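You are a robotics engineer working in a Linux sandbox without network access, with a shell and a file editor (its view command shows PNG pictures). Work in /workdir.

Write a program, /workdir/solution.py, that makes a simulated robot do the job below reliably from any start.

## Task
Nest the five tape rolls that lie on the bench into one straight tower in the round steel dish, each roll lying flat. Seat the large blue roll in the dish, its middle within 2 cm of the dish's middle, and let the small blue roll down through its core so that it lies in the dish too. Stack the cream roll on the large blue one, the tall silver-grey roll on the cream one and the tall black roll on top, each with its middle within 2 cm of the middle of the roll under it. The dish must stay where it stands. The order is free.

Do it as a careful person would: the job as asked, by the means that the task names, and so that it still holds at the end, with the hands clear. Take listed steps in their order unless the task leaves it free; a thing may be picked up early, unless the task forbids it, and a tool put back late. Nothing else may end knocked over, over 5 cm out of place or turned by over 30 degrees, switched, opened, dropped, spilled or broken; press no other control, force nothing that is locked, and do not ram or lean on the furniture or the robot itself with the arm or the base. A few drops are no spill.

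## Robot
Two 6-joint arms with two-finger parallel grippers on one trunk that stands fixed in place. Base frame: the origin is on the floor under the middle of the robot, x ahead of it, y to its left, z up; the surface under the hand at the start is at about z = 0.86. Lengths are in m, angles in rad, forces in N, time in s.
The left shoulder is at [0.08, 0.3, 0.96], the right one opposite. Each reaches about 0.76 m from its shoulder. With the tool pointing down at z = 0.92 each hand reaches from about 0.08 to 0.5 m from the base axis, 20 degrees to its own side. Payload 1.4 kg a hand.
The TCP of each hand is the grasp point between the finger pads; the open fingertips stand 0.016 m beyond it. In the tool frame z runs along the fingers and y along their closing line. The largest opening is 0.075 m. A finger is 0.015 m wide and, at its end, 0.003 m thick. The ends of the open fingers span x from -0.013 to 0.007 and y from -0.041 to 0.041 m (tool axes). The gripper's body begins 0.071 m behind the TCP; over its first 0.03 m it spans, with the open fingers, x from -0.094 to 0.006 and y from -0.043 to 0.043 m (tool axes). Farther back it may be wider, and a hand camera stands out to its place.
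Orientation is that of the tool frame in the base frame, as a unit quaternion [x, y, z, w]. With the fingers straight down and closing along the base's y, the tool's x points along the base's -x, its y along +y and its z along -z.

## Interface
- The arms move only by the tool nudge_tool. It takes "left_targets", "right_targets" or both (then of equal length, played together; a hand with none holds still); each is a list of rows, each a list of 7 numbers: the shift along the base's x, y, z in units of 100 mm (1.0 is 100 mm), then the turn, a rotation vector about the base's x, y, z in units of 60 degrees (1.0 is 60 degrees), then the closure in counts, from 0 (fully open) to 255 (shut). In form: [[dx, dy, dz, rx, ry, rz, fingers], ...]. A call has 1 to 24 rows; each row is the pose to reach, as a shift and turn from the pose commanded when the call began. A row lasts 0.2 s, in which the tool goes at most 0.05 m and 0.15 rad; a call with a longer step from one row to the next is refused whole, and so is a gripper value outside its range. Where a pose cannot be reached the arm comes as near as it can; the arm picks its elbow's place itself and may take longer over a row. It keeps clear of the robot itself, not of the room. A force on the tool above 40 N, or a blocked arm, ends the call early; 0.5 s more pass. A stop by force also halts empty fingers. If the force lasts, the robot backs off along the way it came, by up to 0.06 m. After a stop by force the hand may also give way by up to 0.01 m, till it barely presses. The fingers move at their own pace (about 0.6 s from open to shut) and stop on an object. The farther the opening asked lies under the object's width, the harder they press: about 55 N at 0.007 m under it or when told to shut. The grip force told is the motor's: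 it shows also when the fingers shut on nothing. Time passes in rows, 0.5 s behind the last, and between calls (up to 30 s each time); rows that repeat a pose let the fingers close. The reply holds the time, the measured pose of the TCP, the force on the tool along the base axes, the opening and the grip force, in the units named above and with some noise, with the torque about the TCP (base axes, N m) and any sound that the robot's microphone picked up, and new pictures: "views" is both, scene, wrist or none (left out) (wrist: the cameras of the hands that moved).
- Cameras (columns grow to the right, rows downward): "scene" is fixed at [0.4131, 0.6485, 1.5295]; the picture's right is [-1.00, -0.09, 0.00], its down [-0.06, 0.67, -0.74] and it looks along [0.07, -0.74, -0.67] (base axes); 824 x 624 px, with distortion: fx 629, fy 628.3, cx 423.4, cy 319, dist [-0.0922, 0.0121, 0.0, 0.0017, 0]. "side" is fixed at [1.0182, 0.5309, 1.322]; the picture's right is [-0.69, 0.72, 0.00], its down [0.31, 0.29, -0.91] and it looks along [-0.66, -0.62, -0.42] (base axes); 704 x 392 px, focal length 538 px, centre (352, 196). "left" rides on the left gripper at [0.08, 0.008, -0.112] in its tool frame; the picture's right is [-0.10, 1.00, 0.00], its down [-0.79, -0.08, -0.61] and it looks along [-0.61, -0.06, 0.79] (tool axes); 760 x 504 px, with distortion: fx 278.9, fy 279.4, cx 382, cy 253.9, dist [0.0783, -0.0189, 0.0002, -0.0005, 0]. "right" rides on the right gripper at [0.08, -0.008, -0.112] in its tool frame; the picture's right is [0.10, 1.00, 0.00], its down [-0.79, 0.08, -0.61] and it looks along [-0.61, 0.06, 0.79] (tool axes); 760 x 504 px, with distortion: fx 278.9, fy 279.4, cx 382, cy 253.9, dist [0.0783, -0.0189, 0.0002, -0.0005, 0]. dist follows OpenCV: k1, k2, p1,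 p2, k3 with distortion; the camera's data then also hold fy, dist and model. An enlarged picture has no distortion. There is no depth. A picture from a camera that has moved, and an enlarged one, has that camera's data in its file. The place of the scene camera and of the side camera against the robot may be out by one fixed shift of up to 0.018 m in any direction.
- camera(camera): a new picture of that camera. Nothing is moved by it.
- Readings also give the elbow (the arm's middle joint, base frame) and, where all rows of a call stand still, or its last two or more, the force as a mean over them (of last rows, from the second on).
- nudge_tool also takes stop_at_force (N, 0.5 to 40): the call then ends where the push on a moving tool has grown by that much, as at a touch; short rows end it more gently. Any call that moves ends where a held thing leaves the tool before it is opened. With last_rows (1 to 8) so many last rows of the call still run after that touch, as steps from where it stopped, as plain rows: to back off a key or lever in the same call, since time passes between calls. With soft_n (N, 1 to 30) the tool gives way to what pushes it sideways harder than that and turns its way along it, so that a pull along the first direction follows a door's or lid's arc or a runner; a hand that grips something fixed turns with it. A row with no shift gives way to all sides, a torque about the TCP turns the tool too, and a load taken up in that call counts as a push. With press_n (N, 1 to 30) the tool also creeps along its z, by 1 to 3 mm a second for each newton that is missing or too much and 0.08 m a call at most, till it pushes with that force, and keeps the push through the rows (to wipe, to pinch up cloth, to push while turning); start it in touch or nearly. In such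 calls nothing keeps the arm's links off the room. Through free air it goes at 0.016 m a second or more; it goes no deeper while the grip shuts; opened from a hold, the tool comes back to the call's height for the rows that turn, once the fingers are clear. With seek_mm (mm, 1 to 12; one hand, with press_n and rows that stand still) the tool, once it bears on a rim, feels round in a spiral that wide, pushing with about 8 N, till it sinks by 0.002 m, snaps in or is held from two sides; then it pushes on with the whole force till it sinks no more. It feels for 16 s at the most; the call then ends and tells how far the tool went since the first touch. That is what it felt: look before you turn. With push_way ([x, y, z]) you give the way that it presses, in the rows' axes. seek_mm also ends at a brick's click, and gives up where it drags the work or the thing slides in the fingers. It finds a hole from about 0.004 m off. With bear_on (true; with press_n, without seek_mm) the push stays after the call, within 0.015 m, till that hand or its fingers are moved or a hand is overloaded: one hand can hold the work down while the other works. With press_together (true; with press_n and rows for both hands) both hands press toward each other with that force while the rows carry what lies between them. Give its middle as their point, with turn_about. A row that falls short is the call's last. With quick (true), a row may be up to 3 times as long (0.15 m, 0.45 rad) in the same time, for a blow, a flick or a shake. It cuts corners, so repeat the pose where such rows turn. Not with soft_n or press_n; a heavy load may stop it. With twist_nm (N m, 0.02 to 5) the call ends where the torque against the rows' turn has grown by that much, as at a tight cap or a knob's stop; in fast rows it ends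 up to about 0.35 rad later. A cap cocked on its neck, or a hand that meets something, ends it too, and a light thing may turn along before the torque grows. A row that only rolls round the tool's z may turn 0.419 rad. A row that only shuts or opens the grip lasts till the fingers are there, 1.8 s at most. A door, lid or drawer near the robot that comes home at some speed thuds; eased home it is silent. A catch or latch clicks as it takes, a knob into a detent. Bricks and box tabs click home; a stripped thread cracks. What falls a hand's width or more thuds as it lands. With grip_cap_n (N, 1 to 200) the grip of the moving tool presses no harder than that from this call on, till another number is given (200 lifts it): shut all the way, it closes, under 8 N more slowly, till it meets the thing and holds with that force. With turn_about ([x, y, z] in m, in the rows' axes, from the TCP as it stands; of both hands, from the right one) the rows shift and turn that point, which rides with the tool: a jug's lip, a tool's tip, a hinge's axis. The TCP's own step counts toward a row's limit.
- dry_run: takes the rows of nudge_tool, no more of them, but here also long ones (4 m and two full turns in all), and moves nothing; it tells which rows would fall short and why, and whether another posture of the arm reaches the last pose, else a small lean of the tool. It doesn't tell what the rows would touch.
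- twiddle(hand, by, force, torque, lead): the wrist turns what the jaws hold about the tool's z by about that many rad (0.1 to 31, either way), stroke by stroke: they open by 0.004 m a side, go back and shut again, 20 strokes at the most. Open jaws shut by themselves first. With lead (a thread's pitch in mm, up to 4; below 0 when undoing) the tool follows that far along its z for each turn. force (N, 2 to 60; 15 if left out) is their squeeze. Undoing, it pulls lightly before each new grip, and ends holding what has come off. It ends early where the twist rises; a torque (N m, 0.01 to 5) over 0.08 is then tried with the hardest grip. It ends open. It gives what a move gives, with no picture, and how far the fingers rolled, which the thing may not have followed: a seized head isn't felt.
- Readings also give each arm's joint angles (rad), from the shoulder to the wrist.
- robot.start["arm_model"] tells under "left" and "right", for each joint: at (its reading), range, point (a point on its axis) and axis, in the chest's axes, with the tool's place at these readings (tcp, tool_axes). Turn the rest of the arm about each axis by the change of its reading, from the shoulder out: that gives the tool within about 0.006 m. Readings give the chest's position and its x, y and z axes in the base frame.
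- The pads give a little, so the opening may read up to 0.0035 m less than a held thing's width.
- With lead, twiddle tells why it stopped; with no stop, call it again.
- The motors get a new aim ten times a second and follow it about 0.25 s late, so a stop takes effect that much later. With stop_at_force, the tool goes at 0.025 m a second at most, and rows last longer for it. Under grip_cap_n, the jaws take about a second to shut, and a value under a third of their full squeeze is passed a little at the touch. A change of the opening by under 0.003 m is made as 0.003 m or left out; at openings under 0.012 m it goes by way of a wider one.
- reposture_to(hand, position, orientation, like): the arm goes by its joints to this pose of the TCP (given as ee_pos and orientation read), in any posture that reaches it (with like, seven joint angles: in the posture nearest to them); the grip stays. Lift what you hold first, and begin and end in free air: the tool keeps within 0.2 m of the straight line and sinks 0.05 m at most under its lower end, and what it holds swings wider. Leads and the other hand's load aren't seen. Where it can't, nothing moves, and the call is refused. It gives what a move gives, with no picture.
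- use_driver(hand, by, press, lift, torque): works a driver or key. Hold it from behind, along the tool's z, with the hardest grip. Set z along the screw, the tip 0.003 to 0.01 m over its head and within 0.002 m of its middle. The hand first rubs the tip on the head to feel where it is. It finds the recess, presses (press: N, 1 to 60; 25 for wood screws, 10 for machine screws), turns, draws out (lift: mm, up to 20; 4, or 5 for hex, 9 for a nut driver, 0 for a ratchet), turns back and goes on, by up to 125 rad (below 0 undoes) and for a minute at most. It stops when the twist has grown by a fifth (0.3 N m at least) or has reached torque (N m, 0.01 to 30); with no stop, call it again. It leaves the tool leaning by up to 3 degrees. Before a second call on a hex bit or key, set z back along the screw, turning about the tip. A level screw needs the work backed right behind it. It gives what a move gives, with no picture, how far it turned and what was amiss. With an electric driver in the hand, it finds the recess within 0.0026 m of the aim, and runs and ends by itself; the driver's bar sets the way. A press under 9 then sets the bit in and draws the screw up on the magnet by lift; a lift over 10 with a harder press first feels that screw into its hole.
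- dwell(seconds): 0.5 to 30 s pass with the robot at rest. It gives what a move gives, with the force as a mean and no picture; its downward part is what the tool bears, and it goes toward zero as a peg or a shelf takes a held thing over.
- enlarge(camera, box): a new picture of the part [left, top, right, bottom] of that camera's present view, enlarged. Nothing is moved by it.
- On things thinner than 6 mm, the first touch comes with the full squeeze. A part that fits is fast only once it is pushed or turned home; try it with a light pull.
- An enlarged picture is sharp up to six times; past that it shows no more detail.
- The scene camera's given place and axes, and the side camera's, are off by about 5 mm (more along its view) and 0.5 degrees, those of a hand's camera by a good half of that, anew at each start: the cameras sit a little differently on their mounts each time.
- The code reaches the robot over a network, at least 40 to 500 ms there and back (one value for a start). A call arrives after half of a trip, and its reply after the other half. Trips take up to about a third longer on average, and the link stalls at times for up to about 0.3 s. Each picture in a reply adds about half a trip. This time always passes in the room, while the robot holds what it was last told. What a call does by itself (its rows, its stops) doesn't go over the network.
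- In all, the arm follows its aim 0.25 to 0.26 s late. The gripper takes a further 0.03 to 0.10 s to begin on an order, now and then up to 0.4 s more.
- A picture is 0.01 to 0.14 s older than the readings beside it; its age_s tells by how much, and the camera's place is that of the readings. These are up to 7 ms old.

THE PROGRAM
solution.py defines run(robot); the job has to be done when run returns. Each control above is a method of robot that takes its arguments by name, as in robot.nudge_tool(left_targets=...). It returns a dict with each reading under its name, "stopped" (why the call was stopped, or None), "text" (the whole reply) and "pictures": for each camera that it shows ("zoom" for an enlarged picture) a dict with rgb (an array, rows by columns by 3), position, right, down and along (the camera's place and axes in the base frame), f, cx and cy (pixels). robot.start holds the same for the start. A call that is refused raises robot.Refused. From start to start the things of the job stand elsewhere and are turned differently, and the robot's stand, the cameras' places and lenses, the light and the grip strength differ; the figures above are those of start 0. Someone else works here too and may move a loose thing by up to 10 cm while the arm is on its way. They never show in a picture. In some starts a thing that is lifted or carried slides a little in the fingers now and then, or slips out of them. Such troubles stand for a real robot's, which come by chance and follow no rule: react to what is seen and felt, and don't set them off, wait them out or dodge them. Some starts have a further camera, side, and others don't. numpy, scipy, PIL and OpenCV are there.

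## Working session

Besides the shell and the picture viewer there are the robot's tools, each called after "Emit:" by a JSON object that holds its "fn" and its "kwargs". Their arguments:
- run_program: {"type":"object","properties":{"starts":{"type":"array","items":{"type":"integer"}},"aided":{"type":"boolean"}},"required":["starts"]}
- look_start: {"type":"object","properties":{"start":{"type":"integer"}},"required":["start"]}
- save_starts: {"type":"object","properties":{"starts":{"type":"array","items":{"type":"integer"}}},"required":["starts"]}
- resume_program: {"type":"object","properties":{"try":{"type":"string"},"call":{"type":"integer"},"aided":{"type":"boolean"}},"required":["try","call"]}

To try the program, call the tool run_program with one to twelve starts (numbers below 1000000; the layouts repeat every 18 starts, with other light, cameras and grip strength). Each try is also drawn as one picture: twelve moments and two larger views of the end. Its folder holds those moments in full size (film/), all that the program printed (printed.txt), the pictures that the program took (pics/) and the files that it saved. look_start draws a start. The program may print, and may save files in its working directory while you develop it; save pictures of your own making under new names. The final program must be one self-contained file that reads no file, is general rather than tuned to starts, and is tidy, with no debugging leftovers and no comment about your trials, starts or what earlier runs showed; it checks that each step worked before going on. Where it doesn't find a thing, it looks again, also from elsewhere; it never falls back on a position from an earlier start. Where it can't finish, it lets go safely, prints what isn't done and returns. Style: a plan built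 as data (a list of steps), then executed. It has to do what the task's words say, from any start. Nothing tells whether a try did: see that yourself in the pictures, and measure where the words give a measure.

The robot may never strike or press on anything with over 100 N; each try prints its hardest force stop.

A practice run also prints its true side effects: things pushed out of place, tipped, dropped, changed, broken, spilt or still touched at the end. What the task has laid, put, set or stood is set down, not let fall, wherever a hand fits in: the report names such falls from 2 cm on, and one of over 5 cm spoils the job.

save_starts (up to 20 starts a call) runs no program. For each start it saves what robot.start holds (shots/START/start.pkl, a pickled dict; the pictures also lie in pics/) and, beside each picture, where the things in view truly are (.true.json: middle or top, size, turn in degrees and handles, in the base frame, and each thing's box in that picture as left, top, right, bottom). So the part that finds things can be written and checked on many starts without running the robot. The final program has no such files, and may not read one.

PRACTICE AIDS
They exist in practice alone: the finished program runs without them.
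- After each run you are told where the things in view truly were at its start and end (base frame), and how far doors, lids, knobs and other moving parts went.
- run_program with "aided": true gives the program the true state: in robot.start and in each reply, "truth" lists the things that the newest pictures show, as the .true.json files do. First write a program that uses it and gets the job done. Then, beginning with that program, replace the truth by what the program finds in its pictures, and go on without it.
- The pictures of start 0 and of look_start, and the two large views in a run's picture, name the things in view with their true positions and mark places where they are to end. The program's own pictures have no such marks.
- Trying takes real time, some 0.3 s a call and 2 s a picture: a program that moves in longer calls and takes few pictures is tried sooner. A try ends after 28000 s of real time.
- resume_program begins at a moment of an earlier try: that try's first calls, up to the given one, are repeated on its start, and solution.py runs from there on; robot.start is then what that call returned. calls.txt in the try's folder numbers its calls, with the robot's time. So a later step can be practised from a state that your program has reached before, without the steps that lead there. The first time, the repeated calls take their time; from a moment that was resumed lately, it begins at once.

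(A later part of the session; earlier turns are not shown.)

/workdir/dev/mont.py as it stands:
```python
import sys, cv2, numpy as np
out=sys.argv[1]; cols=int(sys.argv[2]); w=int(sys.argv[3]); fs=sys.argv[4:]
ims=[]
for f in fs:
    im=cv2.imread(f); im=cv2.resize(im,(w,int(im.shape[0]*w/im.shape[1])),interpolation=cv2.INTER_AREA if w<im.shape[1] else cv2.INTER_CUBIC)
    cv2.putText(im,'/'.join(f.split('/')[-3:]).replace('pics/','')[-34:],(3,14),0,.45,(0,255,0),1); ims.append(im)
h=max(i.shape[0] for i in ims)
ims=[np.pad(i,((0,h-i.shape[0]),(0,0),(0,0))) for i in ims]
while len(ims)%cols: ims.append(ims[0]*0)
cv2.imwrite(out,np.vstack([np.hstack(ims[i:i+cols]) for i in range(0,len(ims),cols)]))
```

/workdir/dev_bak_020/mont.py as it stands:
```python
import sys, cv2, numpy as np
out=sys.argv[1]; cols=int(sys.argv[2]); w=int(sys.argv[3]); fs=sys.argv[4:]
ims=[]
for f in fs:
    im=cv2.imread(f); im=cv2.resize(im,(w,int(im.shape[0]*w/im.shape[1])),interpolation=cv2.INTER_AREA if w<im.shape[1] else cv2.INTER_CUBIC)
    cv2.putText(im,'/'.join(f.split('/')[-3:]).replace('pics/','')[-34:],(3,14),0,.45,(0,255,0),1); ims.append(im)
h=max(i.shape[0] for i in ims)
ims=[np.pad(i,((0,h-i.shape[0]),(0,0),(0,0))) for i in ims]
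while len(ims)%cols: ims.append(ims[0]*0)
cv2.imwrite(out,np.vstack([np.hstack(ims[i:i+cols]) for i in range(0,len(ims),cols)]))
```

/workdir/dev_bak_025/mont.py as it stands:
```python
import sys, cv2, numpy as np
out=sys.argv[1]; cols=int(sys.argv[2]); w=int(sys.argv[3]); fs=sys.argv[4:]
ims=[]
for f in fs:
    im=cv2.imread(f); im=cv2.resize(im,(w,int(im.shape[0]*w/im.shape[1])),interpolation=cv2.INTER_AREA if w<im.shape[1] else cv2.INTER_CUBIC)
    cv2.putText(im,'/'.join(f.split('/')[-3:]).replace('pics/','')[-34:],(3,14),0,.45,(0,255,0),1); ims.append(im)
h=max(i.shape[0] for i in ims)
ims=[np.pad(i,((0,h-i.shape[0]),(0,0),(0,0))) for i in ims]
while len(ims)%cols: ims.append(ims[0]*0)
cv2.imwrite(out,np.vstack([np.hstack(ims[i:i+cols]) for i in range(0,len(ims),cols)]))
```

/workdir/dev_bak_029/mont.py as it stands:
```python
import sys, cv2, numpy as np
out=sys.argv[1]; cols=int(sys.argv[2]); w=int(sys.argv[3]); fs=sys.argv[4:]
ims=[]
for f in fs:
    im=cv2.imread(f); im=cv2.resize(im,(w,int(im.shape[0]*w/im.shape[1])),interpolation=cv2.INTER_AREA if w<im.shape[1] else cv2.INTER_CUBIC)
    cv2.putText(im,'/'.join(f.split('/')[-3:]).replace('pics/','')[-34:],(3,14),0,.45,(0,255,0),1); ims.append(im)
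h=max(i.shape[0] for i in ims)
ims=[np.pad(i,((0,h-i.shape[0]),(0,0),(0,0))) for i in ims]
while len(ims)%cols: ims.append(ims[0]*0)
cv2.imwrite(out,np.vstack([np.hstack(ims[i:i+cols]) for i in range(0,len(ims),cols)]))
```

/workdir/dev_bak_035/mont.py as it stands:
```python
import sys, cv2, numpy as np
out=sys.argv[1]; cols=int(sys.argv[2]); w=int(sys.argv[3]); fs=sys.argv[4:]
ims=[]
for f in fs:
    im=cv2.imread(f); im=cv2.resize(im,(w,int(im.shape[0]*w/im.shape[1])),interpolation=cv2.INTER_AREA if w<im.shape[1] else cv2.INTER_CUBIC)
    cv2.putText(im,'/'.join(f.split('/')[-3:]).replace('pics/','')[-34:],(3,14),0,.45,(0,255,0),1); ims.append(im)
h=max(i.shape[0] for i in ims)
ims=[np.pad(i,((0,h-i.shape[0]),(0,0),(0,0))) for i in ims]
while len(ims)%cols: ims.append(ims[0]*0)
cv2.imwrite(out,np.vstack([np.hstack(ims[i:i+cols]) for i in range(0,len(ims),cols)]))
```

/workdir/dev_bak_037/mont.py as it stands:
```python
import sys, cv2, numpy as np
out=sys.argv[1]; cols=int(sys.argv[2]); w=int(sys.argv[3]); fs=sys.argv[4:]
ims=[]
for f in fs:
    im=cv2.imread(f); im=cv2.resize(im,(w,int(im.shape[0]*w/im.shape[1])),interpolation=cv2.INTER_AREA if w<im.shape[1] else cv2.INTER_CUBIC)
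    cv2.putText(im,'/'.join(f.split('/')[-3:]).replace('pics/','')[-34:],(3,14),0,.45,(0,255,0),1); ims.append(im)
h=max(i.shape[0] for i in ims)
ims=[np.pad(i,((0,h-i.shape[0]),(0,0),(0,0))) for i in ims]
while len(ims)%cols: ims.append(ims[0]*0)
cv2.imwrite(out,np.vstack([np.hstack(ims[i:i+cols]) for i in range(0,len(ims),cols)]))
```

View /tmp/m.png

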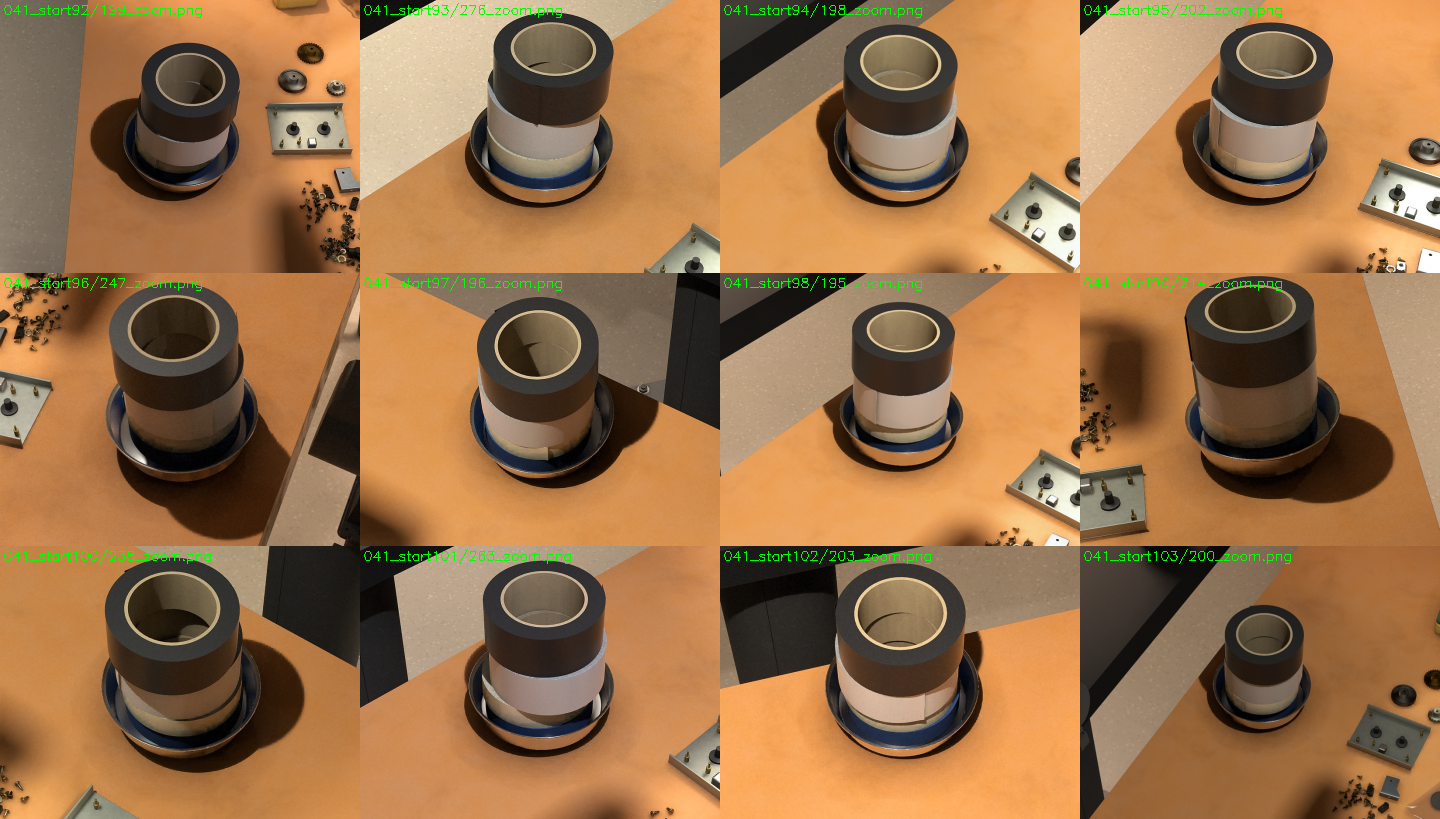

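Emit:
{"fn": "run_program", "kwargs": {"starts": [104,105,106,107,108,109,111,115,118,122,124,127]}}

```text
start 104: the program ran to its end; ended at 399 s after 188 calls; force stops 0; side effects: none; picture: runs/042_start104/film.png
truly, at the start (base frame, m): masking tape middle [0.523, -0.142, 0.872], turned -132.0 degrees; screw dish middle [0.564, 0.087, 0.881], turned 41.0 degrees; insulating tape middle [0.693, -0.155, 0.869], turned -63.0 degrees; masking tape middle [0.508, 0.271, 0.872], turned 7.0 degrees; duct tape middle [0.66, 0.33, 0.884], turned -90.0 degrees; duct tape middle [0.713, -0.306, 0.884], turned -147.0 degrees; drive pulley middle [0.75, 0.185, 0.867], turned -90.0 degrees; sponge middle [0.76, 0.38, 0.876]; felt oil applicator middle [0.53, -0.66, 0.886], turned -90.0 degrees; brass gear middle [0.78, 0.24, 0.866], turned -90.0 degrees; wire basket middle [0.585, 0.64, 0.897], turned -90.0 degrees; drip tray middle [0.585, 0.64, 0.868], turned -90.0 degrees; stripped tape transport middle [0.765, 0.1, 0.868], turned -87.0 degrees; 3 x 10 mm flange screw middle [0.785, -0.123, 0.863], turned 41.0 degrees; 3 x 8 mm tapping screw middle [0.767, -0.084, 0.862], turned 15.0 degrees; nylon pinion middle [0.81, 0.175, 0.866], turned -90.0 degrees
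truly, at the end (base frame, m): masking tape middle [0.564, 0.092, 0.886], turned -101.0 degrees; screw dish middle [0.564, 0.087, 0.881], turned 41.0 degrees; insulating tape middle [0.568, 0.089, 0.883], turned -49.0 degrees; masking tape middle [0.564, 0.088, 0.911], turned -30.0 degrees; duct tape middle [0.565, 0.085, 0.948], turned -112.0 degrees; duct tape middle [0.564, 0.084, 0.996], turned -127.0 degrees; felt oil applicator middle [0.53, -0.66, 0.886], turned -90.0 degrees
truly, parts that move: input selector turns from -55 (shut) to 55 (open) degrees: -55 at the start, -55 to -55 on the way, -55 at the end; bath start key slides from 0 (shut) to 2 (open) mm: -0 at the start, -0 to -0 on the way, -0 at the end; bath lid turns from 0 (shut) to 100 (open) degrees: -0 at the start, -0 to -0 on the way, -0 at the end; bath timer turns from -45 (shut) to 45 (open) degrees: 0 at the start, 0 to 0 on the way, 0 at the end; test key slides from 0 (shut) to 2 (open) mm: -0 at the start, -0 to -0 on the way, -0 at the end; volume knob turns from -135 (shut) to 135 (open) degrees: -135 at the start, -135 to -135 on the way, -135 at the end; outer nylon roller turns from 0 (shut) to 360 (open) degrees: 0 at the start, 0 to 0 on the way, 0 at the end
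Setback: the right arm was stopped: stopped in row 7 (right hand): the held thing left the tool; the commanded pose is now the measured one.
The tower stands in the dish.

start 105: the program ran to its end; ended at 387 s after 164 calls; force stops 0; side effects: none; picture: runs/042_start105/film.png
truly, at the start (base frame, m): masking tape middle [0.491, -0.175, 0.872], turned 6.0 degrees; screw dish middle [0.471, 0.006, 0.881], turned 69.0 degrees; insulating tape middle [0.644, -0.048, 0.869], turned -29.0 degrees; masking tape middle [0.482, 0.179, 0.872], turned 90.0 degrees; duct tape middle [0.548, 0.342, 0.884], turned -82.0 degrees; duct tape middle [0.684, -0.396, 0.884], turned 21.0 degrees; sponge middle [0.71, 0.33, 0.876]; wire basket middle [0.535, 0.59, 0.897], turned -90.0 degrees; drip tray middle [0.535, 0.59, 0.868], turned -90.0 degrees; drive pulley middle [0.7, 0.135, 0.867], turned -90.0 degrees; brass gear middle [0.73, 0.19, 0.866], turned -90.0 degrees; 3 x 10 mm flange screw middle [0.735, -0.173, 0.863], turned 41.0 degrees; push rivet middle [0.724, -0.144, 0.863], turned -37.0 degrees; 3 x 8 mm flange screw middle [0.724, -0.132, 0.863], turned 158.0 degrees; bath start key middle [0.698, 0.515, 0.901], slid to -0.0 (shut 0.0, open 0.002); 3 x 6 mm tapping screw middle [0.703, -0.066, 0.862], turned -22.0 degrees
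truly, at the end (base frame, m): masking tape middle [0.473, 0.004, 0.886], turned 24.0 degrees; screw dish middle [0.471, 0.006, 0.881], turned 69.0 degrees; insulating tape middle [0.474, 0.011, 0.883], turned -17.0 degrees; masking tape middle [0.472, 0.006, 0.911], turned 68.0 degrees; duct tape middle [0.47, 0.006, 0.948], turned -123.0 degrees; duct tape middle [0.471, 0.006, 0.996], turned 78.0 degrees; wire basket middle [0.535, 0.59, 0.897], turned -90.0 degrees; drip tray middle [0.535, 0.59, 0.868], turned -90.0 degrees
truly, parts that move: bath start key slides from 0 (shut) to 2 (open) mm: -0 at the start, -0 to -0 on the way, -0 at the end; joint cross turns from -40 (shut) to 40 (open) degrees: -30.9 at the start, -30.9 to -30.9 on the way, -30.9 at the end; joint yoke turns from -40 (shut) to 40 (open) degrees: 2.2 at the start, 2.2 to 2.2 on the way, 2.2 at the end; bath timer turns from -45 (shut) to 45 (open) degrees: 0 at the start, 0 to 0 on the way, 0 at the end; bath lid turns from 0 (shut) to 100 (open) degrees: -0 at the start, -0 to -0 on the way, -0 at the end; input selector turns from -55 (shut) to 55 (open) degrees: -55 at the start, -55 to -55 on the way, -55 at the end; test key slides from 0 (shut) to 2 (open) mm: -0 at the start, -0 to -0 on the way, -0 at the end; volume knob turns from -135 (shut) to 135 (open) degrees: -135 at the start, -135 to -135 on the way, -135 at the end
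The tower stands in the dish.

start 106: the program ran to its end; ended at 448 s after 206 calls; force stops 0; side effects: none; picture: runs/042_start106/film.png
truly, at the start (base frame, m): masking tape middle [0.405, -0.25, 0.872], turned 56.0 degrees; screw dish middle [0.413, 0.069, 0.881], turned -17.0 degrees; insulating tape middle [0.483, -0.085, 0.869], turned -2.0 degrees; masking tape middle [0.4, 0.23, 0.872], turned -90.0 degrees; duct tape middle [0.478, 0.393, 0.884], turned -61.0 degrees; duct tape middle [0.568, -0.261, 0.884], turned -39.0 degrees; sponge middle [0.61, 0.38, 0.876]; drive pulley middle [0.6, 0.185, 0.867], turned -90.0 degrees; brass gear middle [0.63, 0.24, 0.866], turned -90.0 degrees; nylon pinion middle [0.66, 0.175, 0.866], turned -90.0 degrees; stripped tape transport middle [0.615, 0.1, 0.868], turned -87.0 degrees; 3 x 10 mm flange screw middle [0.635, -0.123, 0.863], turned 41.0 degrees; 3 x 8 mm tapping screw middle [0.644, -0.13, 0.862], turned -37.0 degrees; push rivet middle [0.624, -0.094, 0.863], turned -37.0 degrees; 3 x 8 mm tapping screw middle [0.617, -0.084, 0.862], turned 15.0 degrees; 3 x 8 mm flange screw middle [0.624, -0.082, 0.863], turned 158.0 degrees
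truly, at the end (base frame, m): masking tape middle [0.417, 0.068, 0.886], turned 82.0 degrees; screw dish middle [0.413, 0.069, 0.881], turned -17.0 degrees; insulating tape middle [0.414, 0.073, 0.883], turned 25.0 degrees; masking tape middle [0.415, 0.071, 0.911], turned -98.0 degrees; duct tape middle [0.415, 0.066, 0.948], turned -107.0 degrees; duct tape middle [0.415, 0.071, 0.996], turned -15.0 degrees; sponge middle [0.61, 0.38, 0.876]; drive pulley middle [0.6, 0.185, 0.867], turned -90.0 degrees; wire basket middle [0.435, 0.64, 0.897], turned -90.0 degrees; brass gear middle [0.63, 0.24, 0.866], turned -90.0 degrees; drip tray middle [0.435, 0.64, 0.868], turned -90.0 degrees; felt oil applicator middle [0.38, -0.66, 0.886], turned -90.0 degrees; stripped tape transport middle [0.615, 0.1, 0.868], turned -87.0 degrees; 3 x 10 mm flange screw middle [0.635, -0.123, 0.863], turned 41.0 degrees; push rivet middle [0.624, -0.094, 0.863], turned -37.0 degrees
truly, parts that move: input selector turns from -55 (shut) to 55 (open) degrees: -55 at the start, -55 to -55 on the way, -55 at the end; bath lid turns from 0 (shut) to 100 (open) degrees: -0 at the start, -0 to -0 on the way, -0 at the end; dryer door turns from 0 (shut) to 110 (open) degrees: 0 at the start, 0 to 0 on the way, 0 at the end; bath start key slides from 0 (shut) to 2 (open) mm: -0 at the start, -0 to -0 on the way, -0 at the end; bath timer turns from -45 (shut) to 45 (open) degrees: 0 at the start, 0 to 0 on the way, 0 at the end; test key slides from 0 (shut) to 2 (open) mm: -0 at the start, -0 to -0 on the way, -0 at the end; outer nylon roller turns from 0 (shut) to 360 (open) degrees: 0 at the start, 0 to 0 on the way, 0 at the end
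Setback: the right arm was stopped: stopped in row 5 (right hand): the held thing left the tool; the commanded pose is now the measured one.
Setback: the left arm was stopped: stopped in row 4 (left hand): the held thing left the tool; the commanded pose is now the measured one.
The tower stands in the dish.

start 107: the program ran to its end; ended at 384 s after 161 calls; force stops 0; side effects: none; picture: runs/042_start107/film.png
truly, at the start (base frame, m): masking tape middle [0.462, -0.255, 0.872], turned 172.0 degrees; screw dish middle [0.491, 0.01, 0.881], turned 19.0 degrees; insulating tape middle [0.643, -0.167, 0.869], turned -5.0 degrees; masking tape middle [0.464, 0.214, 0.872], turned -94.0 degrees; duct tape middle [0.61, 0.28, 0.884], turned -90.0 degrees; duct tape middle [0.62, -0.343, 0.884], turned -168.0 degrees; sponge middle [0.71, 0.33, 0.876]; wire basket middle [0.535, 0.59, 0.897], turned -90.0 degrees; drip tray middle [0.535, 0.59, 0.868], turned -90.0 degrees; drive pulley middle [0.7, 0.135, 0.867], turned -90.0 degrees; brass gear middle [0.73, 0.19, 0.866], turned -90.0 degrees; bath start key middle [0.698, 0.515, 0.901], slid to -0.0 (shut 0.0, open 0.002); nylon pinion middle [0.76, 0.125, 0.866], turned -90.0 degrees; stripped tape transport middle [0.715, 0.05, 0.868], turned -87.0 degrees; bath timer middle [0.692, 0.61, 0.895], turned to 0.0 degrees (shut -45.0, open 45.0); 3 x 8 mm tapping screw middle [0.702, -0.105, 0.862], turned -12.0 degrees
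truly, at the end (base frame, m): masking tape middle [0.493, 0.005, 0.886], turned -159.0 degrees; screw dish middle [0.491, 0.01, 0.881], turned 19.0 degrees; insulating tape middle [0.493, 0.013, 0.883], turned 23.0 degrees; masking tape middle [0.493, 0.006, 0.911], turned -100.0 degrees; duct tape middle [0.493, 0.008, 0.948], turned -119.0 degrees; duct tape middle [0.492, 0.01, 0.996], turned -131.0 degrees; wire basket middle [0.535, 0.59, 0.897], turned -90.0 degrees; drip tray middle [0.535, 0.59, 0.868], turned -90.0 degrees
truly, parts that move: bath start key slides from 0 (shut) to 2 (open) mm: -0 at the start, -0 to -0 on the way, -0 at the end; bath timer turns from -45 (shut) to 45 (open) degrees: 0 at the start, 0 to 0 on the way, 0 at the end; bath lid turns from 0 (shut) to 100 (open) degrees: -0 at the start, -0 to -0 on the way, -0 at the end
The tower stands in the dish.

start 108: the program ran to its end; ended at 329 s after 163 calls; force stops 0; side effects: none; picture: runs/042_start108/film.png
truly, at the start (base frame, m): masking tape middle [0.469, -0.22, 0.872], turned -84.0 degrees; screw dish middle [0.529, 0.066, 0.881], turned -74.0 degrees; insulating tape middle [0.649, -0.248, 0.869], turned -144.0 degrees; masking tape middle [0.466, 0.264, 0.872], turned -89.0 degrees; duct tape middle [0.61, 0.28, 0.884], turned -90.0 degrees; duct tape middle [0.542, -0.375, 0.884], turned -81.0 degrees; 3 x 10 mm flange screw middle [0.735, -0.173, 0.863], turned 41.0 degrees; push rivet middle [0.724, -0.144, 0.863], turned -37.0 degrees; 3 x 8 mm tapping screw middle [0.744, -0.18, 0.862], turned -37.0 degrees; wire basket middle [0.535, 0.59, 0.897], turned -90.0 degrees; drip tray middle [0.535, 0.59, 0.868], turned -90.0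 degrees; thin panel nut middle [0.739, -0.148, 0.861], turned -72.0 degrees; 3.5 x 8 mm mushroom head screw middle [0.749, -0.153, 0.863], turned -58.0 degrees; 3 x 6 mm tapping screw middle [0.703, -0.066, 0.862], turned -22.0 degrees; 3.5 x 10 mm tapping screw middle [0.717, -0.079, 0.862], turned 167.0 degrees; universal joint middle [0.756, -0.141, 0.867], turned 86.0 degrees
truly, at the end (base frame, m): masking tape middle [0.527, 0.07, 0.886], turned -61.0 degrees; screw dish middle [0.529, 0.066, 0.881], turned -74.0 degrees; insulating tape middle [0.534, 0.066, 0.883], turned -120.0 degrees; masking tape middle [0.528, 0.066, 0.911], turned -113.0 degrees; duct tape middle [0.529, 0.066, 0.948], turned -113.0 degrees; duct tape middle [0.535, 0.069, 0.996], turned -23.0 degrees; wire basket middle [0.535, 0.59, 0.897], turned -90.0 degrees; drip tray middle [0.535, 0.59, 0.868], turned -90.0 degrees
truly, parts that move: bath start key slides from 0 (shut) to 2 (open) mm: -0 at the start, -0 to -0 on the way, -0 at the end; bath lid turns from 0 (shut) to 100 (open) degrees: -0 at the start, -0 to -0 on the way, -0 at the end; bath timer turns from -45 (shut) to 45 (open) degrees: 0 at the start, 0 to 0 on the way, 0 at the end; joint yoke turns from -40 (shut) to 40 (open) degrees: 2.2 at the start, 2.2 to 2.2 on the way, 2.2 at the end; input selector turns from -55 (shut) to 55 (open) degrees: -55 at the start, -55 to -55 on the way, -55 at the end
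The tower stands in the dish.

start 109: the program ran to its end; ended at 548 s after 245 calls; force stops 0; side effects: none; picture: runs/042_start109/film.png
truly, at the start (base frame, m): masking tape middle [0.477, -0.072, 0.872], turned -84.0 degrees; screw dish middle [0.518, 0.163, 0.881], turned -17.0 degrees; insulating tape middle [0.618, -0.034, 0.869], turned -98.0 degrees; masking tape middle [0.475, 0.326, 0.872], turned -4.0 degrees; duct tape middle [0.61, 0.38, 0.884], turned -90.0 degrees; duct tape middle [0.517, -0.343, 0.884], turned 82.0 degrees; drive pulley middle [0.7, 0.235, 0.867], turned -90.0 degrees; felt oil applicator middle [0.48, -0.61, 0.886], turned -90.0 degrees; brass gear middle [0.73, 0.29, 0.866], turned -90.0 degrees; sponge middle [0.71, 0.43, 0.876]; stripped tape transport middle [0.715, 0.15, 0.868], turned -87.0 degrees; input selector middle [0.725, -0.47, 0.891], turned to -55.0 degrees (shut -55.0, open 55.0); nylon pinion middle [0.76, 0.225, 0.866], turned -90.0 degrees; flat screwdriver middle [0.675, -0.58, 0.875], turned -87.0 degrees; 3 x 6 mm tapping screw middle [0.708, 0.064, 0.862], turned -98.0 degrees; 3 x 8 mm tapping screw middle [0.702, 0.052, 0.862], turned 169.0 degrees
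truly, at the end (base frame, m): masking tape middle [0.516, 0.166, 0.886], turned -67.0 degrees; screw dish middle [0.518, 0.163, 0.881], turned -17.0 degrees; insulating tape middle [0.523, 0.162, 0.883], turned -92.0 degrees; masking tape middle [0.514, 0.161, 0.911], turned -9.0 degrees; duct tape middle [0.522, 0.16, 0.948], turned -118.0 degrees; duct tape middle [0.518, 0.159, 0.996], turned 148.0 degrees; felt oil applicator middle [0.48, -0.61, 0.886], turned -90.0 degrees
truly, parts that move: input selector turns from -55 (shut) to 55 (open) degrees: -55 at the start, -55 to -55 on the way, -55 at the end; volume knob turns from -135 (shut) to 135 (open) degrees: -135 at the start, -135 to -135 on the way, -135 at the end; bath start key slides from 0 (shut) to 2 (open) mm: -0 at the start, -0 to -0 on the way, -0 at the end; bath lid turns from 0 (shut) to 100 (open) degrees: -0 at the start, -0 to -0 on the way, -0 at the end; test key slides from 0 (shut) to 2 (open) mm: -0 at the start, -0 to -0 on the way, -0 at the end; amplifier power switch turns from -22 (shut) to 22 (open) degrees: -22 at the start, -22 to -22 on the way, -22 at the end; joint cross turns from -40 (shut) to 40 (open) degrees: -30.9 at the start, -30.9 to -30.9 on the way, -30.9 at the end
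Setback: the large blue roll isn't where it was.
Setback: the left arm was stopped: stopped in row 5 (left hand): the held thing left the tool; the commanded pose is now the measured one.
Setback: the right arm was stopped: stopped in row 6 (right hand): the held thing left the tool; the commanded pose is now the measured one.
The tower stands in the dish.

start 111: the program ran to its end; ended at 601 s after 278 calls; force stops 0; side effects: none; picture: runs/042_start111/film.png
truly, at the start (base frame, m): masking tape middle [0.511, -0.157, 0.872], turned 46.0 degrees; screw dish middle [0.542, 0.09, 0.881], turned -135.0 degrees; insulating tape middle [0.666, -0.198, 0.869], turned -105.0 degrees; masking tape middle [0.502, 0.315, 0.872], turned -18.0 degrees; duct tape middle [0.66, 0.33, 0.884], turned -90.0 degrees; duct tape middle [0.592, -0.315, 0.884], turned 8.0 degrees; drive pulley middle [0.75, 0.185, 0.867], turned -90.0 degrees; sponge middle [0.76, 0.38, 0.876]; felt oil applicator middle [0.53, -0.66, 0.886], turned -90.0 degrees; wire basket middle [0.585, 0.64, 0.897], turned -90.0 degrees; brass gear middle [0.78, 0.24, 0.866], turned -90.0 degrees; drip tray middle [0.585, 0.64, 0.868], turned -90.0 degrees; stripped tape transport middle [0.765, 0.1, 0.868], turned -87.0 degrees; 3 x 10 mm flange screw middle [0.785, -0.123, 0.863], turned 41.0 degrees; 3 x 8 mm tapping screw middle [0.767, -0.084, 0.862], turned 15.0 degrees; push rivet middle [0.774, -0.094, 0.863], turned -37.0 degrees
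truly, at the end (base frame, m): masking tape middle [0.545, 0.094, 0.886], turned 58.0 degrees; screw dish middle [0.542, 0.09, 0.881], turned -135.0 degrees; insulating tape middle [0.691, -0.292, 0.869], turned -102.0 degrees; masking tape middle [0.502, 0.315, 0.872], turned -18.0 degrees; duct tape middle [0.66, 0.33, 0.884], turned -90.0 degrees; duct tape middle [0.592, -0.315, 0.884], turned 8.0 degrees
truly, parts that move: input selector turns from -55 (shut) to 55 (open) degrees: -55 at the start, -55 to -55 on the way, -55 at the end; outer nylon roller turns from 0 (shut) to 360 (open) degrees: 0 at the start, 0 to 0 on the way, 0 at the end; joint yoke turns from -40 (shut) to 40 (open) degrees: 2.2 at the start, 2.2 to 2.2 on the way, 2.2 at the end
Setback: the right arm was stopped: stopped in row 7 (right hand): the held thing left the tool; the commanded pose is now the measured one.
Setback: the small blue roll isn't where it was.
Setback: the small blue roll isn't where it was.
Setback: the small blue roll isn't where it was.
Setback: the small blue roll isn't where it was.
Setback: the small blue roll isn't where it was.
Setback: the small blue roll isn't where it was.
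Setback: the small blue roll isn't where it was.
Setback: the small blue roll isn't where it was.
Setback: the small blue roll isn't where it was.
Setback: the small blue roll isn't where it was.
Setback: the small blue roll isn't where it was.
Setback: the small blue roll isn't where it was.
Not done: the small blue roll isn't seated in the large blue roll.
Not done: the cream roll isn't seated on the large blue roll.
Not done: the silver-grey roll isn't seated on the cream roll.
Not done: the black roll isn't seated on the silver-grey roll.

start 115: the program ran to its end; ended at 437 s after 214 calls; force stops 0; side effects: none; picture: runs/042_start115/film.png
truly, at the start (base frame, m): masking tape middle [0.484, -0.289, 0.872], turned 14.0 degrees; screw dish middle [0.497, -0.024, 0.881], turned -84.0 degrees; insulating tape middle [0.595, -0.153, 0.869], turned -2.0 degrees; masking tape middle [0.471, 0.188, 0.872], turned 122.0 degrees; duct tape middle [0.526, 0.374, 0.884], turned -69.0 degrees; duct tape middle [0.674, -0.29, 0.884], turned -32.0 degrees; felt oil applicator middle [0.48, -0.71, 0.886], turned -90.0 degrees; sponge middle [0.71, 0.33, 0.876]; wire basket middle [0.535, 0.59, 0.897], turned -90.0 degrees; drip tray middle [0.535, 0.59, 0.868], turned -90.0 degrees; tin of oiled felt middle [0.58, -0.755, 0.866], turned -90.0 degrees; drive pulley middle [0.7, 0.135, 0.867], turned -90.0 degrees; brass gear middle [0.73, 0.19, 0.866], turned -90.0 degrees; flat screwdriver middle [0.675, -0.68, 0.875], turned -87.0 degrees; bath start key middle [0.698, 0.515, 0.901], slid to -0.0 (shut 0.0, open 0.002); input selector middle [0.725, -0.57, 0.891], turned to -55.0 degrees (shut -55.0, open 55.0)
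truly, at the end (base frame, m): masking tape middle [0.494, -0.02, 0.886], turned 46.0 degrees; screw dish middle [0.497, -0.024, 0.881], turned -84.0 degrees; insulating tape middle [0.496, -0.024, 0.883], turned 14.0 degrees; masking tape middle [0.495, -0.023, 0.911], turned 119.0 degrees; duct tape middle [0.495, -0.028, 0.948], turned -119.0 degrees; duct tape middle [0.499, -0.024, 0.996], turned -5.0 degrees; wire basket middle [0.535, 0.59, 0.897], turned -90.0 degrees; drip tray middle [0.535, 0.59, 0.868], turned -90.0 degrees
truly, parts that move: bath start key slides from 0 (shut) to 2 (open) mm: -0 at the start, -0 to -0 on the way, -0 at the end; input selector turns from -55 (shut) to 55 (open) degrees: -55 at the start, -55 to -55 on the way, -55 at the end; vice screw bar turns from 0 (shut) to 200 (open) degrees: 0 at the start, 0 to 0 on the way, 0 at the end; vice jaw slides from 0 (shut) to 80 (open) mm: 0 at the start, 0 to 0 on the way, 0 at the end; volume knob turns from -135 (shut) to 135 (open) degrees: -135 at the start, -135 to -135 on the way, -135 at the end; bath timer turns from -45 (shut) to 45 (open) degrees: 0 at the start, 0 to 0 on the way, 0 at the end; bath lid turns from 0 (shut) to 100 (open) degrees: -0 at the start, -0 to -0 on the way, -0 at the end
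Setback: the right arm was stopped: stopped in row 7 (right hand): the held thing left the tool; the commanded pose is now the measured one.
Setback: the silver-grey roll isn't where it was.
Setback: the right arm was stopped: stopped in row 6 (right hand): the held thing left the tool; the commanded pose is now the measured one.
The tower stands in the dish.

start 118: the program ran to its end; ended at 443 s after 202 calls; force stops 0; side effects: none; picture: runs/042_start118/film.png
truly, at the start (base frame, m): masking tape middle [0.486, -0.16, 0.872], turned -157.0 degrees; screw dish middle [0.543, 0.119, 0.881], turned 166.0 degrees; insulating tape middle [0.635, -0.096, 0.869], turned 23.0 degrees; masking tape middle [0.449, 0.285, 0.872], turned 10.0 degrees; duct tape middle [0.586, 0.444, 0.884], turned 79.0 degrees; duct tape middle [0.677, -0.234, 0.884], turned -80.0 degrees; felt oil applicator middle [0.48, -0.61, 0.886], turned -90.0 degrees; input selector middle [0.725, -0.47, 0.891], turned to -55.0 degrees (shut -55.0, open 55.0); flat screwdriver middle [0.675, -0.58, 0.875], turned -87.0 degrees; tin of oiled felt middle [0.58, -0.655, 0.866], turned -90.0 degrees; drive pulley middle [0.7, 0.235, 0.867], turned -90.0 degrees; volume knob middle [0.725, -0.535, 0.891], turned to -135.0 degrees (shut -135.0, open 135.0); 3 x 10 mm flange screw middle [0.735, -0.073, 0.863], turned 41.0 degrees; push rivet middle [0.724, -0.044, 0.863], turned -37.0 degrees; 3 x 8 mm tapping screw middle [0.717, -0.034, 0.862], turned 15.0 degrees; 3 x 8 mm flange screw middle [0.724, -0.032, 0.863], turned 158.0 degrees
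truly, at the end (base frame, m): masking tape middle [0.541, 0.123, 0.886], turned -167.0 degrees; screw dish middle [0.543, 0.119, 0.881], turned 166.0 degrees; insulating tape middle [0.548, 0.124, 0.883], turned 33.0 degrees; masking tape middle [0.542, 0.122, 0.911], turned 16.0 degrees; duct tape middle [0.541, 0.118, 0.948], turned 37.0 degrees; duct tape middle [0.546, 0.12, 0.996], turned 0.0 degrees; felt oil applicator middle [0.48, -0.61, 0.886], turned -90.0 degrees
truly, parts that move: input selector turns from -55 (shut) to 55 (open) degrees: -55 at the start, -55 to -55 on the way, -55 at the end; volume knob turns from -135 (shut) to 135 (open) degrees: -135 at the start, -135 to -135 on the way, -135 at the end; bath start key slides from 0 (shut) to 2 (open) mm: -0 at the start, -0 to -0 on the way, -0 at the end; bath timer turns from -45 (shut) to 45 (open) degrees: 0 at the start, 0 to 0 on the way, 0 at the end; bath lid turns from 0 (shut) to 100 (open) degrees: -0 at the start, -0 to -0 on the way, -0 at the end; test key slides from 0 (shut) to 2 (open) mm: -0 at the start, -0 to -0 on the way, -0 at the end; joint yoke turns from -40 (shut) to 40 (open) degrees: 2.2 at the start, 2.2 to 2.2 on the way, 2.2 at the end; outer nylon roller turns from 0 (shut) to 360 (open) degrees: 0 at the start, 0 to 0 on the way, 0 at the end
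Setback: the black roll isn't where it was.
The tower stands in the dish.

start 122: the program ran to its end; ended at 430 s after 198 calls; force stops 0; side effects: none; picture: runs/042_start122/film.png
truly, at the start (base frame, m): masking tape middle [0.523, -0.142, 0.872], turned -132.0 degrees; screw dish middle [0.564, 0.087, 0.881], turned 41.0 degrees; insulating tape middle [0.693, -0.155, 0.869], turned -63.0 degrees; masking tape middle [0.508, 0.271, 0.872], turned 7.0 degrees; duct tape middle [0.66, 0.33, 0.884], turned -90.0 degrees; duct tape middle [0.713, -0.306, 0.884], turned -147.0 degrees; sponge middle [0.76, 0.38, 0.876]; drive pulley middle [0.75, 0.185, 0.867], turned -90.0 degrees; felt oil applicator middle [0.53, -0.66, 0.886], turned -90.0 degrees; wire basket middle [0.585, 0.64, 0.897], turned -90.0 degrees; drip tray middle [0.585, 0.64, 0.868], turned -90.0 degrees; brass gear middle [0.78, 0.24, 0.866], turned -90.0 degrees; stripped tape transport middle [0.765, 0.1, 0.868], turned -87.0 degrees; 3 x 10 mm flange screw middle [0.785, -0.123, 0.863], turned 41.0 degrees; 3 x 8 mm tapping screw middle [0.767, -0.084, 0.862], turned 15.0 degrees; push rivet middle [0.774, -0.094, 0.863], turned -37.0 degrees
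truly, at the end (base frame, m): masking tape middle [0.563, 0.085, 0.886], turned -120.0 degrees; screw dish middle [0.564, 0.087, 0.881], turned 41.0 degrees; insulating tape middle [0.569, 0.081, 0.883], turned -46.0 degrees; masking tape middle [0.563, 0.082, 0.911], turned 5.0 degrees; duct tape middle [0.566, 0.083, 0.948], turned -112.0 degrees; duct tape middle [0.571, 0.083, 0.996], turned -116.0 degrees; felt oil applicator middle [0.53, -0.66, 0.886], turned -90.0 degrees
truly, parts that move: input selector turns from -55 (shut) to 55 (open) degrees: -55 at the start, -55 to -55 on the way, -55 at the end; bath start key slides from 0 (shut) to 2 (open) mm: -0 at the start, -0 to -0 on the way, -0 at the end; bath lid turns from 0 (shut) to 100 (open) degrees: -0 at the start, -0 to -0 on the way, -0 at the end; bath timer turns from -45 (shut) to 45 (open) degrees: 0 at the start, 0 to 0 on the way, 0 at the end; joint yoke turns from -40 (shut) to 40 (open) degrees: 2.2 at the start, 2.2 to 2.2 on the way, 2.2 at the end; outer nylon roller turns from 0 (shut) to 360 (open) degrees: 0 at the start, 0 to 0 on the way, 0 at the end
Setback: the right hand can't reach there with its hold on the black roll.
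The tower stands in the dish.

start 124: the program ran to its end; ended at 559 s after 230 calls; force stops 0; side effects: none; picture: runs/042_start124/film.png
truly, at the start (base frame, m): masking tape middle [0.405, -0.252, 0.872], turned 55.0 degrees; screw dish middle [0.413, 0.069, 0.881], turned -17.0 degrees; insulating tape middle [0.483, -0.085, 0.869], turned -2.0 degrees; masking tape middle [0.401, 0.231, 0.872], turned -90.0 degrees; duct tape middle [0.478, 0.393, 0.884], turned -61.0 degrees; duct tape middle [0.568, -0.261, 0.884], turned -39.0 degrees; sponge middle [0.61, 0.38, 0.876]; drive pulley middle [0.6, 0.185, 0.867], turned -90.0 degrees; brass gear middle [0.63, 0.24, 0.866], turned -90.0 degrees; nylon pinion middle [0.66, 0.175, 0.866], turned -90.0 degrees; stripped tape transport middle [0.615, 0.1, 0.868], turned -87.0 degrees; push rivet middle [0.624, -0.094, 0.863], turned -37.0 degrees; 2.5 x 4 mm tapping screw middle [0.631, -0.099, 0.863], turned -90.0 degrees; 2.5 x 4 mm tapping screw middle [0.624, -0.09, 0.863], turned -90.0 degrees; 3 x 8 mm tapping screw middle [0.617, -0.084, 0.862], turned 15.0 degrees; 3 x 8 mm flange screw middle [0.624, -0.082, 0.863], turned 158.0 degrees
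truly, at the end (base frame, m): masking tape middle [0.412, 0.072, 0.886], turned 93.0 degrees; screw dish middle [0.413, 0.069, 0.881], turned -17.0 degrees; masking tape middle [0.415, 0.069, 0.911], turned -103.0 degrees; duct tape middle [0.414, 0.065, 0.948], turned -114.0 degrees; duct tape middle [0.411, 0.068, 0.996], turned 16.0 degrees; sponge middle [0.61, 0.38, 0.876]; drive pulley middle [0.6, 0.185, 0.867], turned -90.0 degrees; brass gear middle [0.63, 0.24, 0.866], turned -90.0 degrees; wire basket middle [0.435, 0.64, 0.897], turned -90.0 degrees; drip tray middle [0.435, 0.64, 0.868], turned -90.0 degrees; felt oil applicator middle [0.38, -0.66, 0.886], turned -90.0 degrees; 3 x 10 mm flange screw middle [0.635, -0.123, 0.863], turned 41.0 degrees; 3 x 8 mm tapping screw middle [0.617, -0.084, 0.862], turned 15.0 degrees; push rivet middle [0.624, -0.094, 0.863], turned -37.0 degrees; 3 x 8 mm tapping screw middle [0.602, -0.055, 0.862], turned -12.0 degrees; 3 x 8 mm flange screw middle [0.624, -0.082, 0.863], turned 158.0 degrees
truly, parts that move: input selector turns from -55 (shut) to 55 (open) degrees: -55 at the start, -55 to -55 on the way, -55 at the end; bath start key slides from 0 (shut) to 2 (open) mm: -0 at the start, -0 to -0 on the way, -0 at the end; bath lid turns from 0 (shut) to 100 (open) degrees: -0 at the start, -0 to -0 on the way, -0 at the end; bath timer turns from -45 (shut) to 45 (open) degrees: 0 at the start, 0 to 0 on the way, 0 at the end
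The tower stands in the dish.

start 127: the program ran to its end; ended at 400 s after 196 calls; force stops 0; side effects: none; picture: runs/042_start127/film.png
truly, at the start (base frame, m): masking tape middle [0.477, -0.072, 0.872], turned -84.0 degrees; screw dish middle [0.518, 0.163, 0.881], turned -17.0 degrees; insulating tape middle [0.618, -0.034, 0.869], turned -98.0 degrees; masking tape middle [0.475, 0.326, 0.872], turned -4.0 degrees; duct tape middle [0.61, 0.38, 0.884], turned -90.0 degrees; duct tape middle [0.517, -0.343, 0.884], turned 82.0 degrees; drive pulley middle [0.7, 0.235, 0.867], turned -90.0 degrees; felt oil applicator middle [0.48, -0.61, 0.886], turned -90.0 degrees; brass gear middle [0.73, 0.29, 0.866], turned -90.0 degrees; sponge middle [0.71, 0.43, 0.876]; stripped tape transport middle [0.715, 0.15, 0.868], turned -87.0 degrees; input selector middle [0.725, -0.47, 0.891], turned to -55.0 degrees (shut -55.0, open 55.0); nylon pinion middle [0.76, 0.225, 0.866], turned -90.0 degrees; flat screwdriver middle [0.675, -0.58, 0.875], turned -87.0 degrees; 3 x 6 mm tapping screw middle [0.708, 0.064, 0.862], turned -98.0 degrees; 3 x 8 mm tapping screw middle [0.702, 0.052, 0.862], turned 169.0 degrees
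truly, at the end (base frame, m): masking tape middle [0.514, 0.166, 0.886], turned -35.0 degrees; screw dish middle [0.518, 0.163, 0.881], turned -17.0 degrees; insulating tape middle [0.521, 0.166, 0.883], turned -73.0 degrees; masking tape middle [0.512, 0.161, 0.911], turned -11.0 degrees; duct tape middle [0.52, 0.16, 0.948], turned -131.0 degrees; duct tape middle [0.515, 0.159, 0.996], turned 161.0 degrees; felt oil applicator middle [0.48, -0.61, 0.886], turned -90.0 degrees; drive pulley middle [0.7, 0.235, 0.867], turned -90.0 degrees
truly, parts that move: input selector turns from -55 (shut) to 55 (open) degrees: -55 at the start, -55 to -55 on the way, -55 at the end; volume knob turns from -135 (shut) to 135 (open) degrees: -135 at the start, -135 to -135 on the way, -135 at the end; bath start key slides from 0 (shut) to 2 (open) mm: -0 at the start, -0 to -0 on the way, -0 at the end; bath lid turns from 0 (shut) to 100 (open) degrees: -0 at the start, -0 to -0 on the way, -0 at the end; bath timer turns from -45 (shut) to 45 (open) degrees: 0 at the start, 0 to 0 on the way, 0 at the end; joint yoke turns from -40 (shut) to 40 (open) degrees: 2.2 at the start, 2.2 to 2.2 on the way, 2.2 at the end
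The tower stands in the dish.
```

View /workdir/runs/042_start111/film.png

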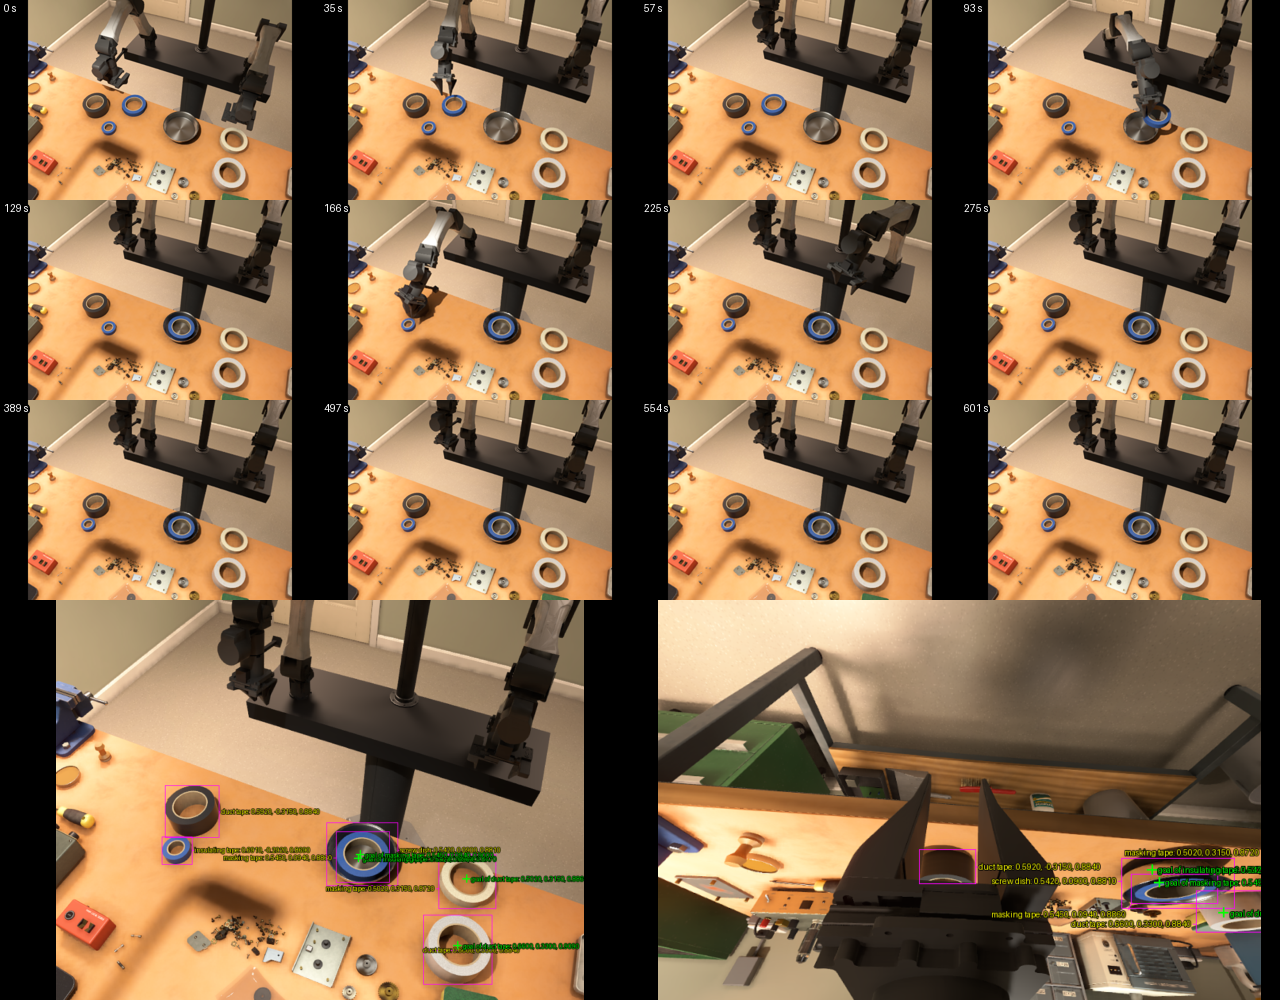

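```bash
cd /workdir && ls runs/042_start111/pics | grep png | tr '\n' ' ' | cut -c1-3000; echo; sed -n '60,130p' runs/042_start111/calls.txt | cut -c1-60 | tr '\n' ';'
```

```text
000_left.png 000_right.png 000_scene.png 000_side.png 007_scene.png 008_zoom.png 010_zoom.png 011_zoom.png 012_zoom.png 013_zoom.png 014_zoom.png 018_right.png 022_right.png 023_right.png 024_right.png 026_right.png 027_right.png 030_right.png 035_scene.png 036_zoom.png 037_zoom.png 038_zoom.png 039_zoom.png 040_zoom.png 041_zoom.png 045_right.png 047_right.png 048_right.png 049_right.png 051_right.png 052_right.png 053_right.png 056_right.png 060_right.png 062_right.png 063_right.png 065_right.png 066_right.png 067_right.png 069_right.png 070_right.png 078_right.png 083_scene.png 084_zoom.png 085_zoom.png 086_zoom.png 087_zoom.png 088_zoom.png 089_zoom.png 094_right.png 095_right.png 100_scene.png 101_zoom.png 102_zoom.png 103_zoom.png 104_zoom.png 105_zoom.png 106_zoom.png 107_zoom.png 112_right.png 113_right.png 114_right.png 115_right.png 117_right.png 118_right.png 124_scene.png 125_zoom.png 126_zoom.png 127_zoom.png 128_zoom.png 129_zoom.png 130_zoom.png 135_right.png 136_right.png 137_right.png 138_right.png 144_left.png 149_right.png 155_right.png 160_scene.png 161_zoom.png 162_zoom.png 163_zoom.png 164_zoom.png 165_zoom.png 166_zoom.png 170_right.png 171_right.png 173_right.png 174_right.png 178_scene.png 179_zoom.png 180_zoom.png 181_zoom.png 182_zoom.png 183_zoom.png 184_zoom.png 188_right.png 189_right.png 191_right.png 192_right.png 196_scene.png 197_zoom.png 198_zoom.png 199_zoom.png 200_zoom.png 201_zoom.png 202_zoom.png 206_right.png 207_right.png 208_right.png 210_right.png 215_left.png 219_right.png 224_right.png 226_right.png 227_right.png 228_right.png 229_right.png 234_scene.png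 235_zoom.png 236_zoom.png 237_zoom.png 238_zoom.png 239_zoom.png 240_zoom.png 244_right.png 245_right.png 246_right.png 247_right.png 252_scene.png 253_zoom.png 254_zoom.png 255_zoom.png 256_zoom.png 257_zoom.png 258_zoom.png 262_right.png 263_right.png 264_right.png 265_right.png 266_right.png 267_right.png 273_scene.png 274_zoom.png 275_zoom.png 276_zoom.png 277_zoom.png 278_zoom.png 279_zoom.png 283_right.png 284_right.png 285_right.png 286_right.png 292_left.png 296_right.png 301_right.png 302_right.png 303_right.png 304_right.png 305_right.png 307_right.png 312_scene.png 313_zoom.png 314_zoom.png 315_zoom.png 316_zoom.png 317_zoom.png 318_zoom.png 

60 119.0 s nudge_tool;61 121.9 s nudge_tool;62 127.3 s nudge_tool;63 128.9 s nudge_tool;64 129.0 s camera;65 129.3 s enlarge;66 129.7 s enlarge;67 130.1 s enlarge;68 130.6 s enlarge;69 131.0 s enlarge;70 131.4 s enlarge;71 134.1 s nudge_tool;72 139.5 s nudge_tool;73 140.3 s nudge_tool;74 142.1 s nudge_tool;75 144.6 s nudge_tool;76 147.5 s nudge_tool;77 152.9 s nudge_tool;78 153.9 s nudge_tool;79 154.0 s camera;80 154.3 s enlarge;81 154.8 s enlarge;82 155.2 s enlarge;83 155.7 s enlarge;84 156.0 s enlarge;85 156.6 s enlarge;86 157.2 s enlarge;87 160.6 s nudge_tool;88 166.0 s nudge_tool;89 166.8 s nudge_tool;90 168.6 s nudge_tool;91 171.0 s nudge_tool;92 172.8 s nudge_tool;93 174.7 s nudge_tool;94 176.7 s nudge_tool;95 178.4 s nudge_tool;96 181.2 s nudge_tool;97 183.6 s nudge_tool;98 189.0 s nudge_tool;99 190.2 s nudge_tool;100 190.3 s camera;101 190.6 s enlarge;102 190.9 s enlarge;103 191.4 s enlarge;104 191.9 s enlarge;105 192.3 s enlarge;106 192.7 s enlarge;107 196.2 s nudge_tool;108 201.6 s nudge_tool;109 202.4 s nudge_tool;110 204.2 s nudge_tool;111 206.7 s nudge_tool;112 208.6 s nudge_tool;113 210.4 s nudge_tool;114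 213.2 s nudge_tool;115 218.6 s nudge_tool;116 219.6 s nudge_tool;117 223.6 s nudge_tool;118 225.3 s nudge_tool;119 242.8 s nudge_tool;120 246.9 s nudge_tool;121 248.7 s nudge_tool;122 254.3 s nudge_tool;123 257.4 s nudge_tool;124 262.8 s nudge_tool;125 263.8 s nudge_tool;126 265.6 s nudge_tool;127 268.5 s nudge_tool;128 273.9 s nudge_tool;129 274.9 s nudge_tool;130 274.9 s camera;
```

```bash
cd /workdir && P=runs/042_start111/pics; python3 dev/mont.py /tmp/m.png 3 500 $P/112_right.png $P/113_right.png $P/114_right.png $P/115_right.png $P/117_right.png $P/118_right.png $P/135_right.png $P/136_right.png $P/137_right.png $P/138_right.png $P/173_right.png $P/174_right.png
```

```text
(no output)
```

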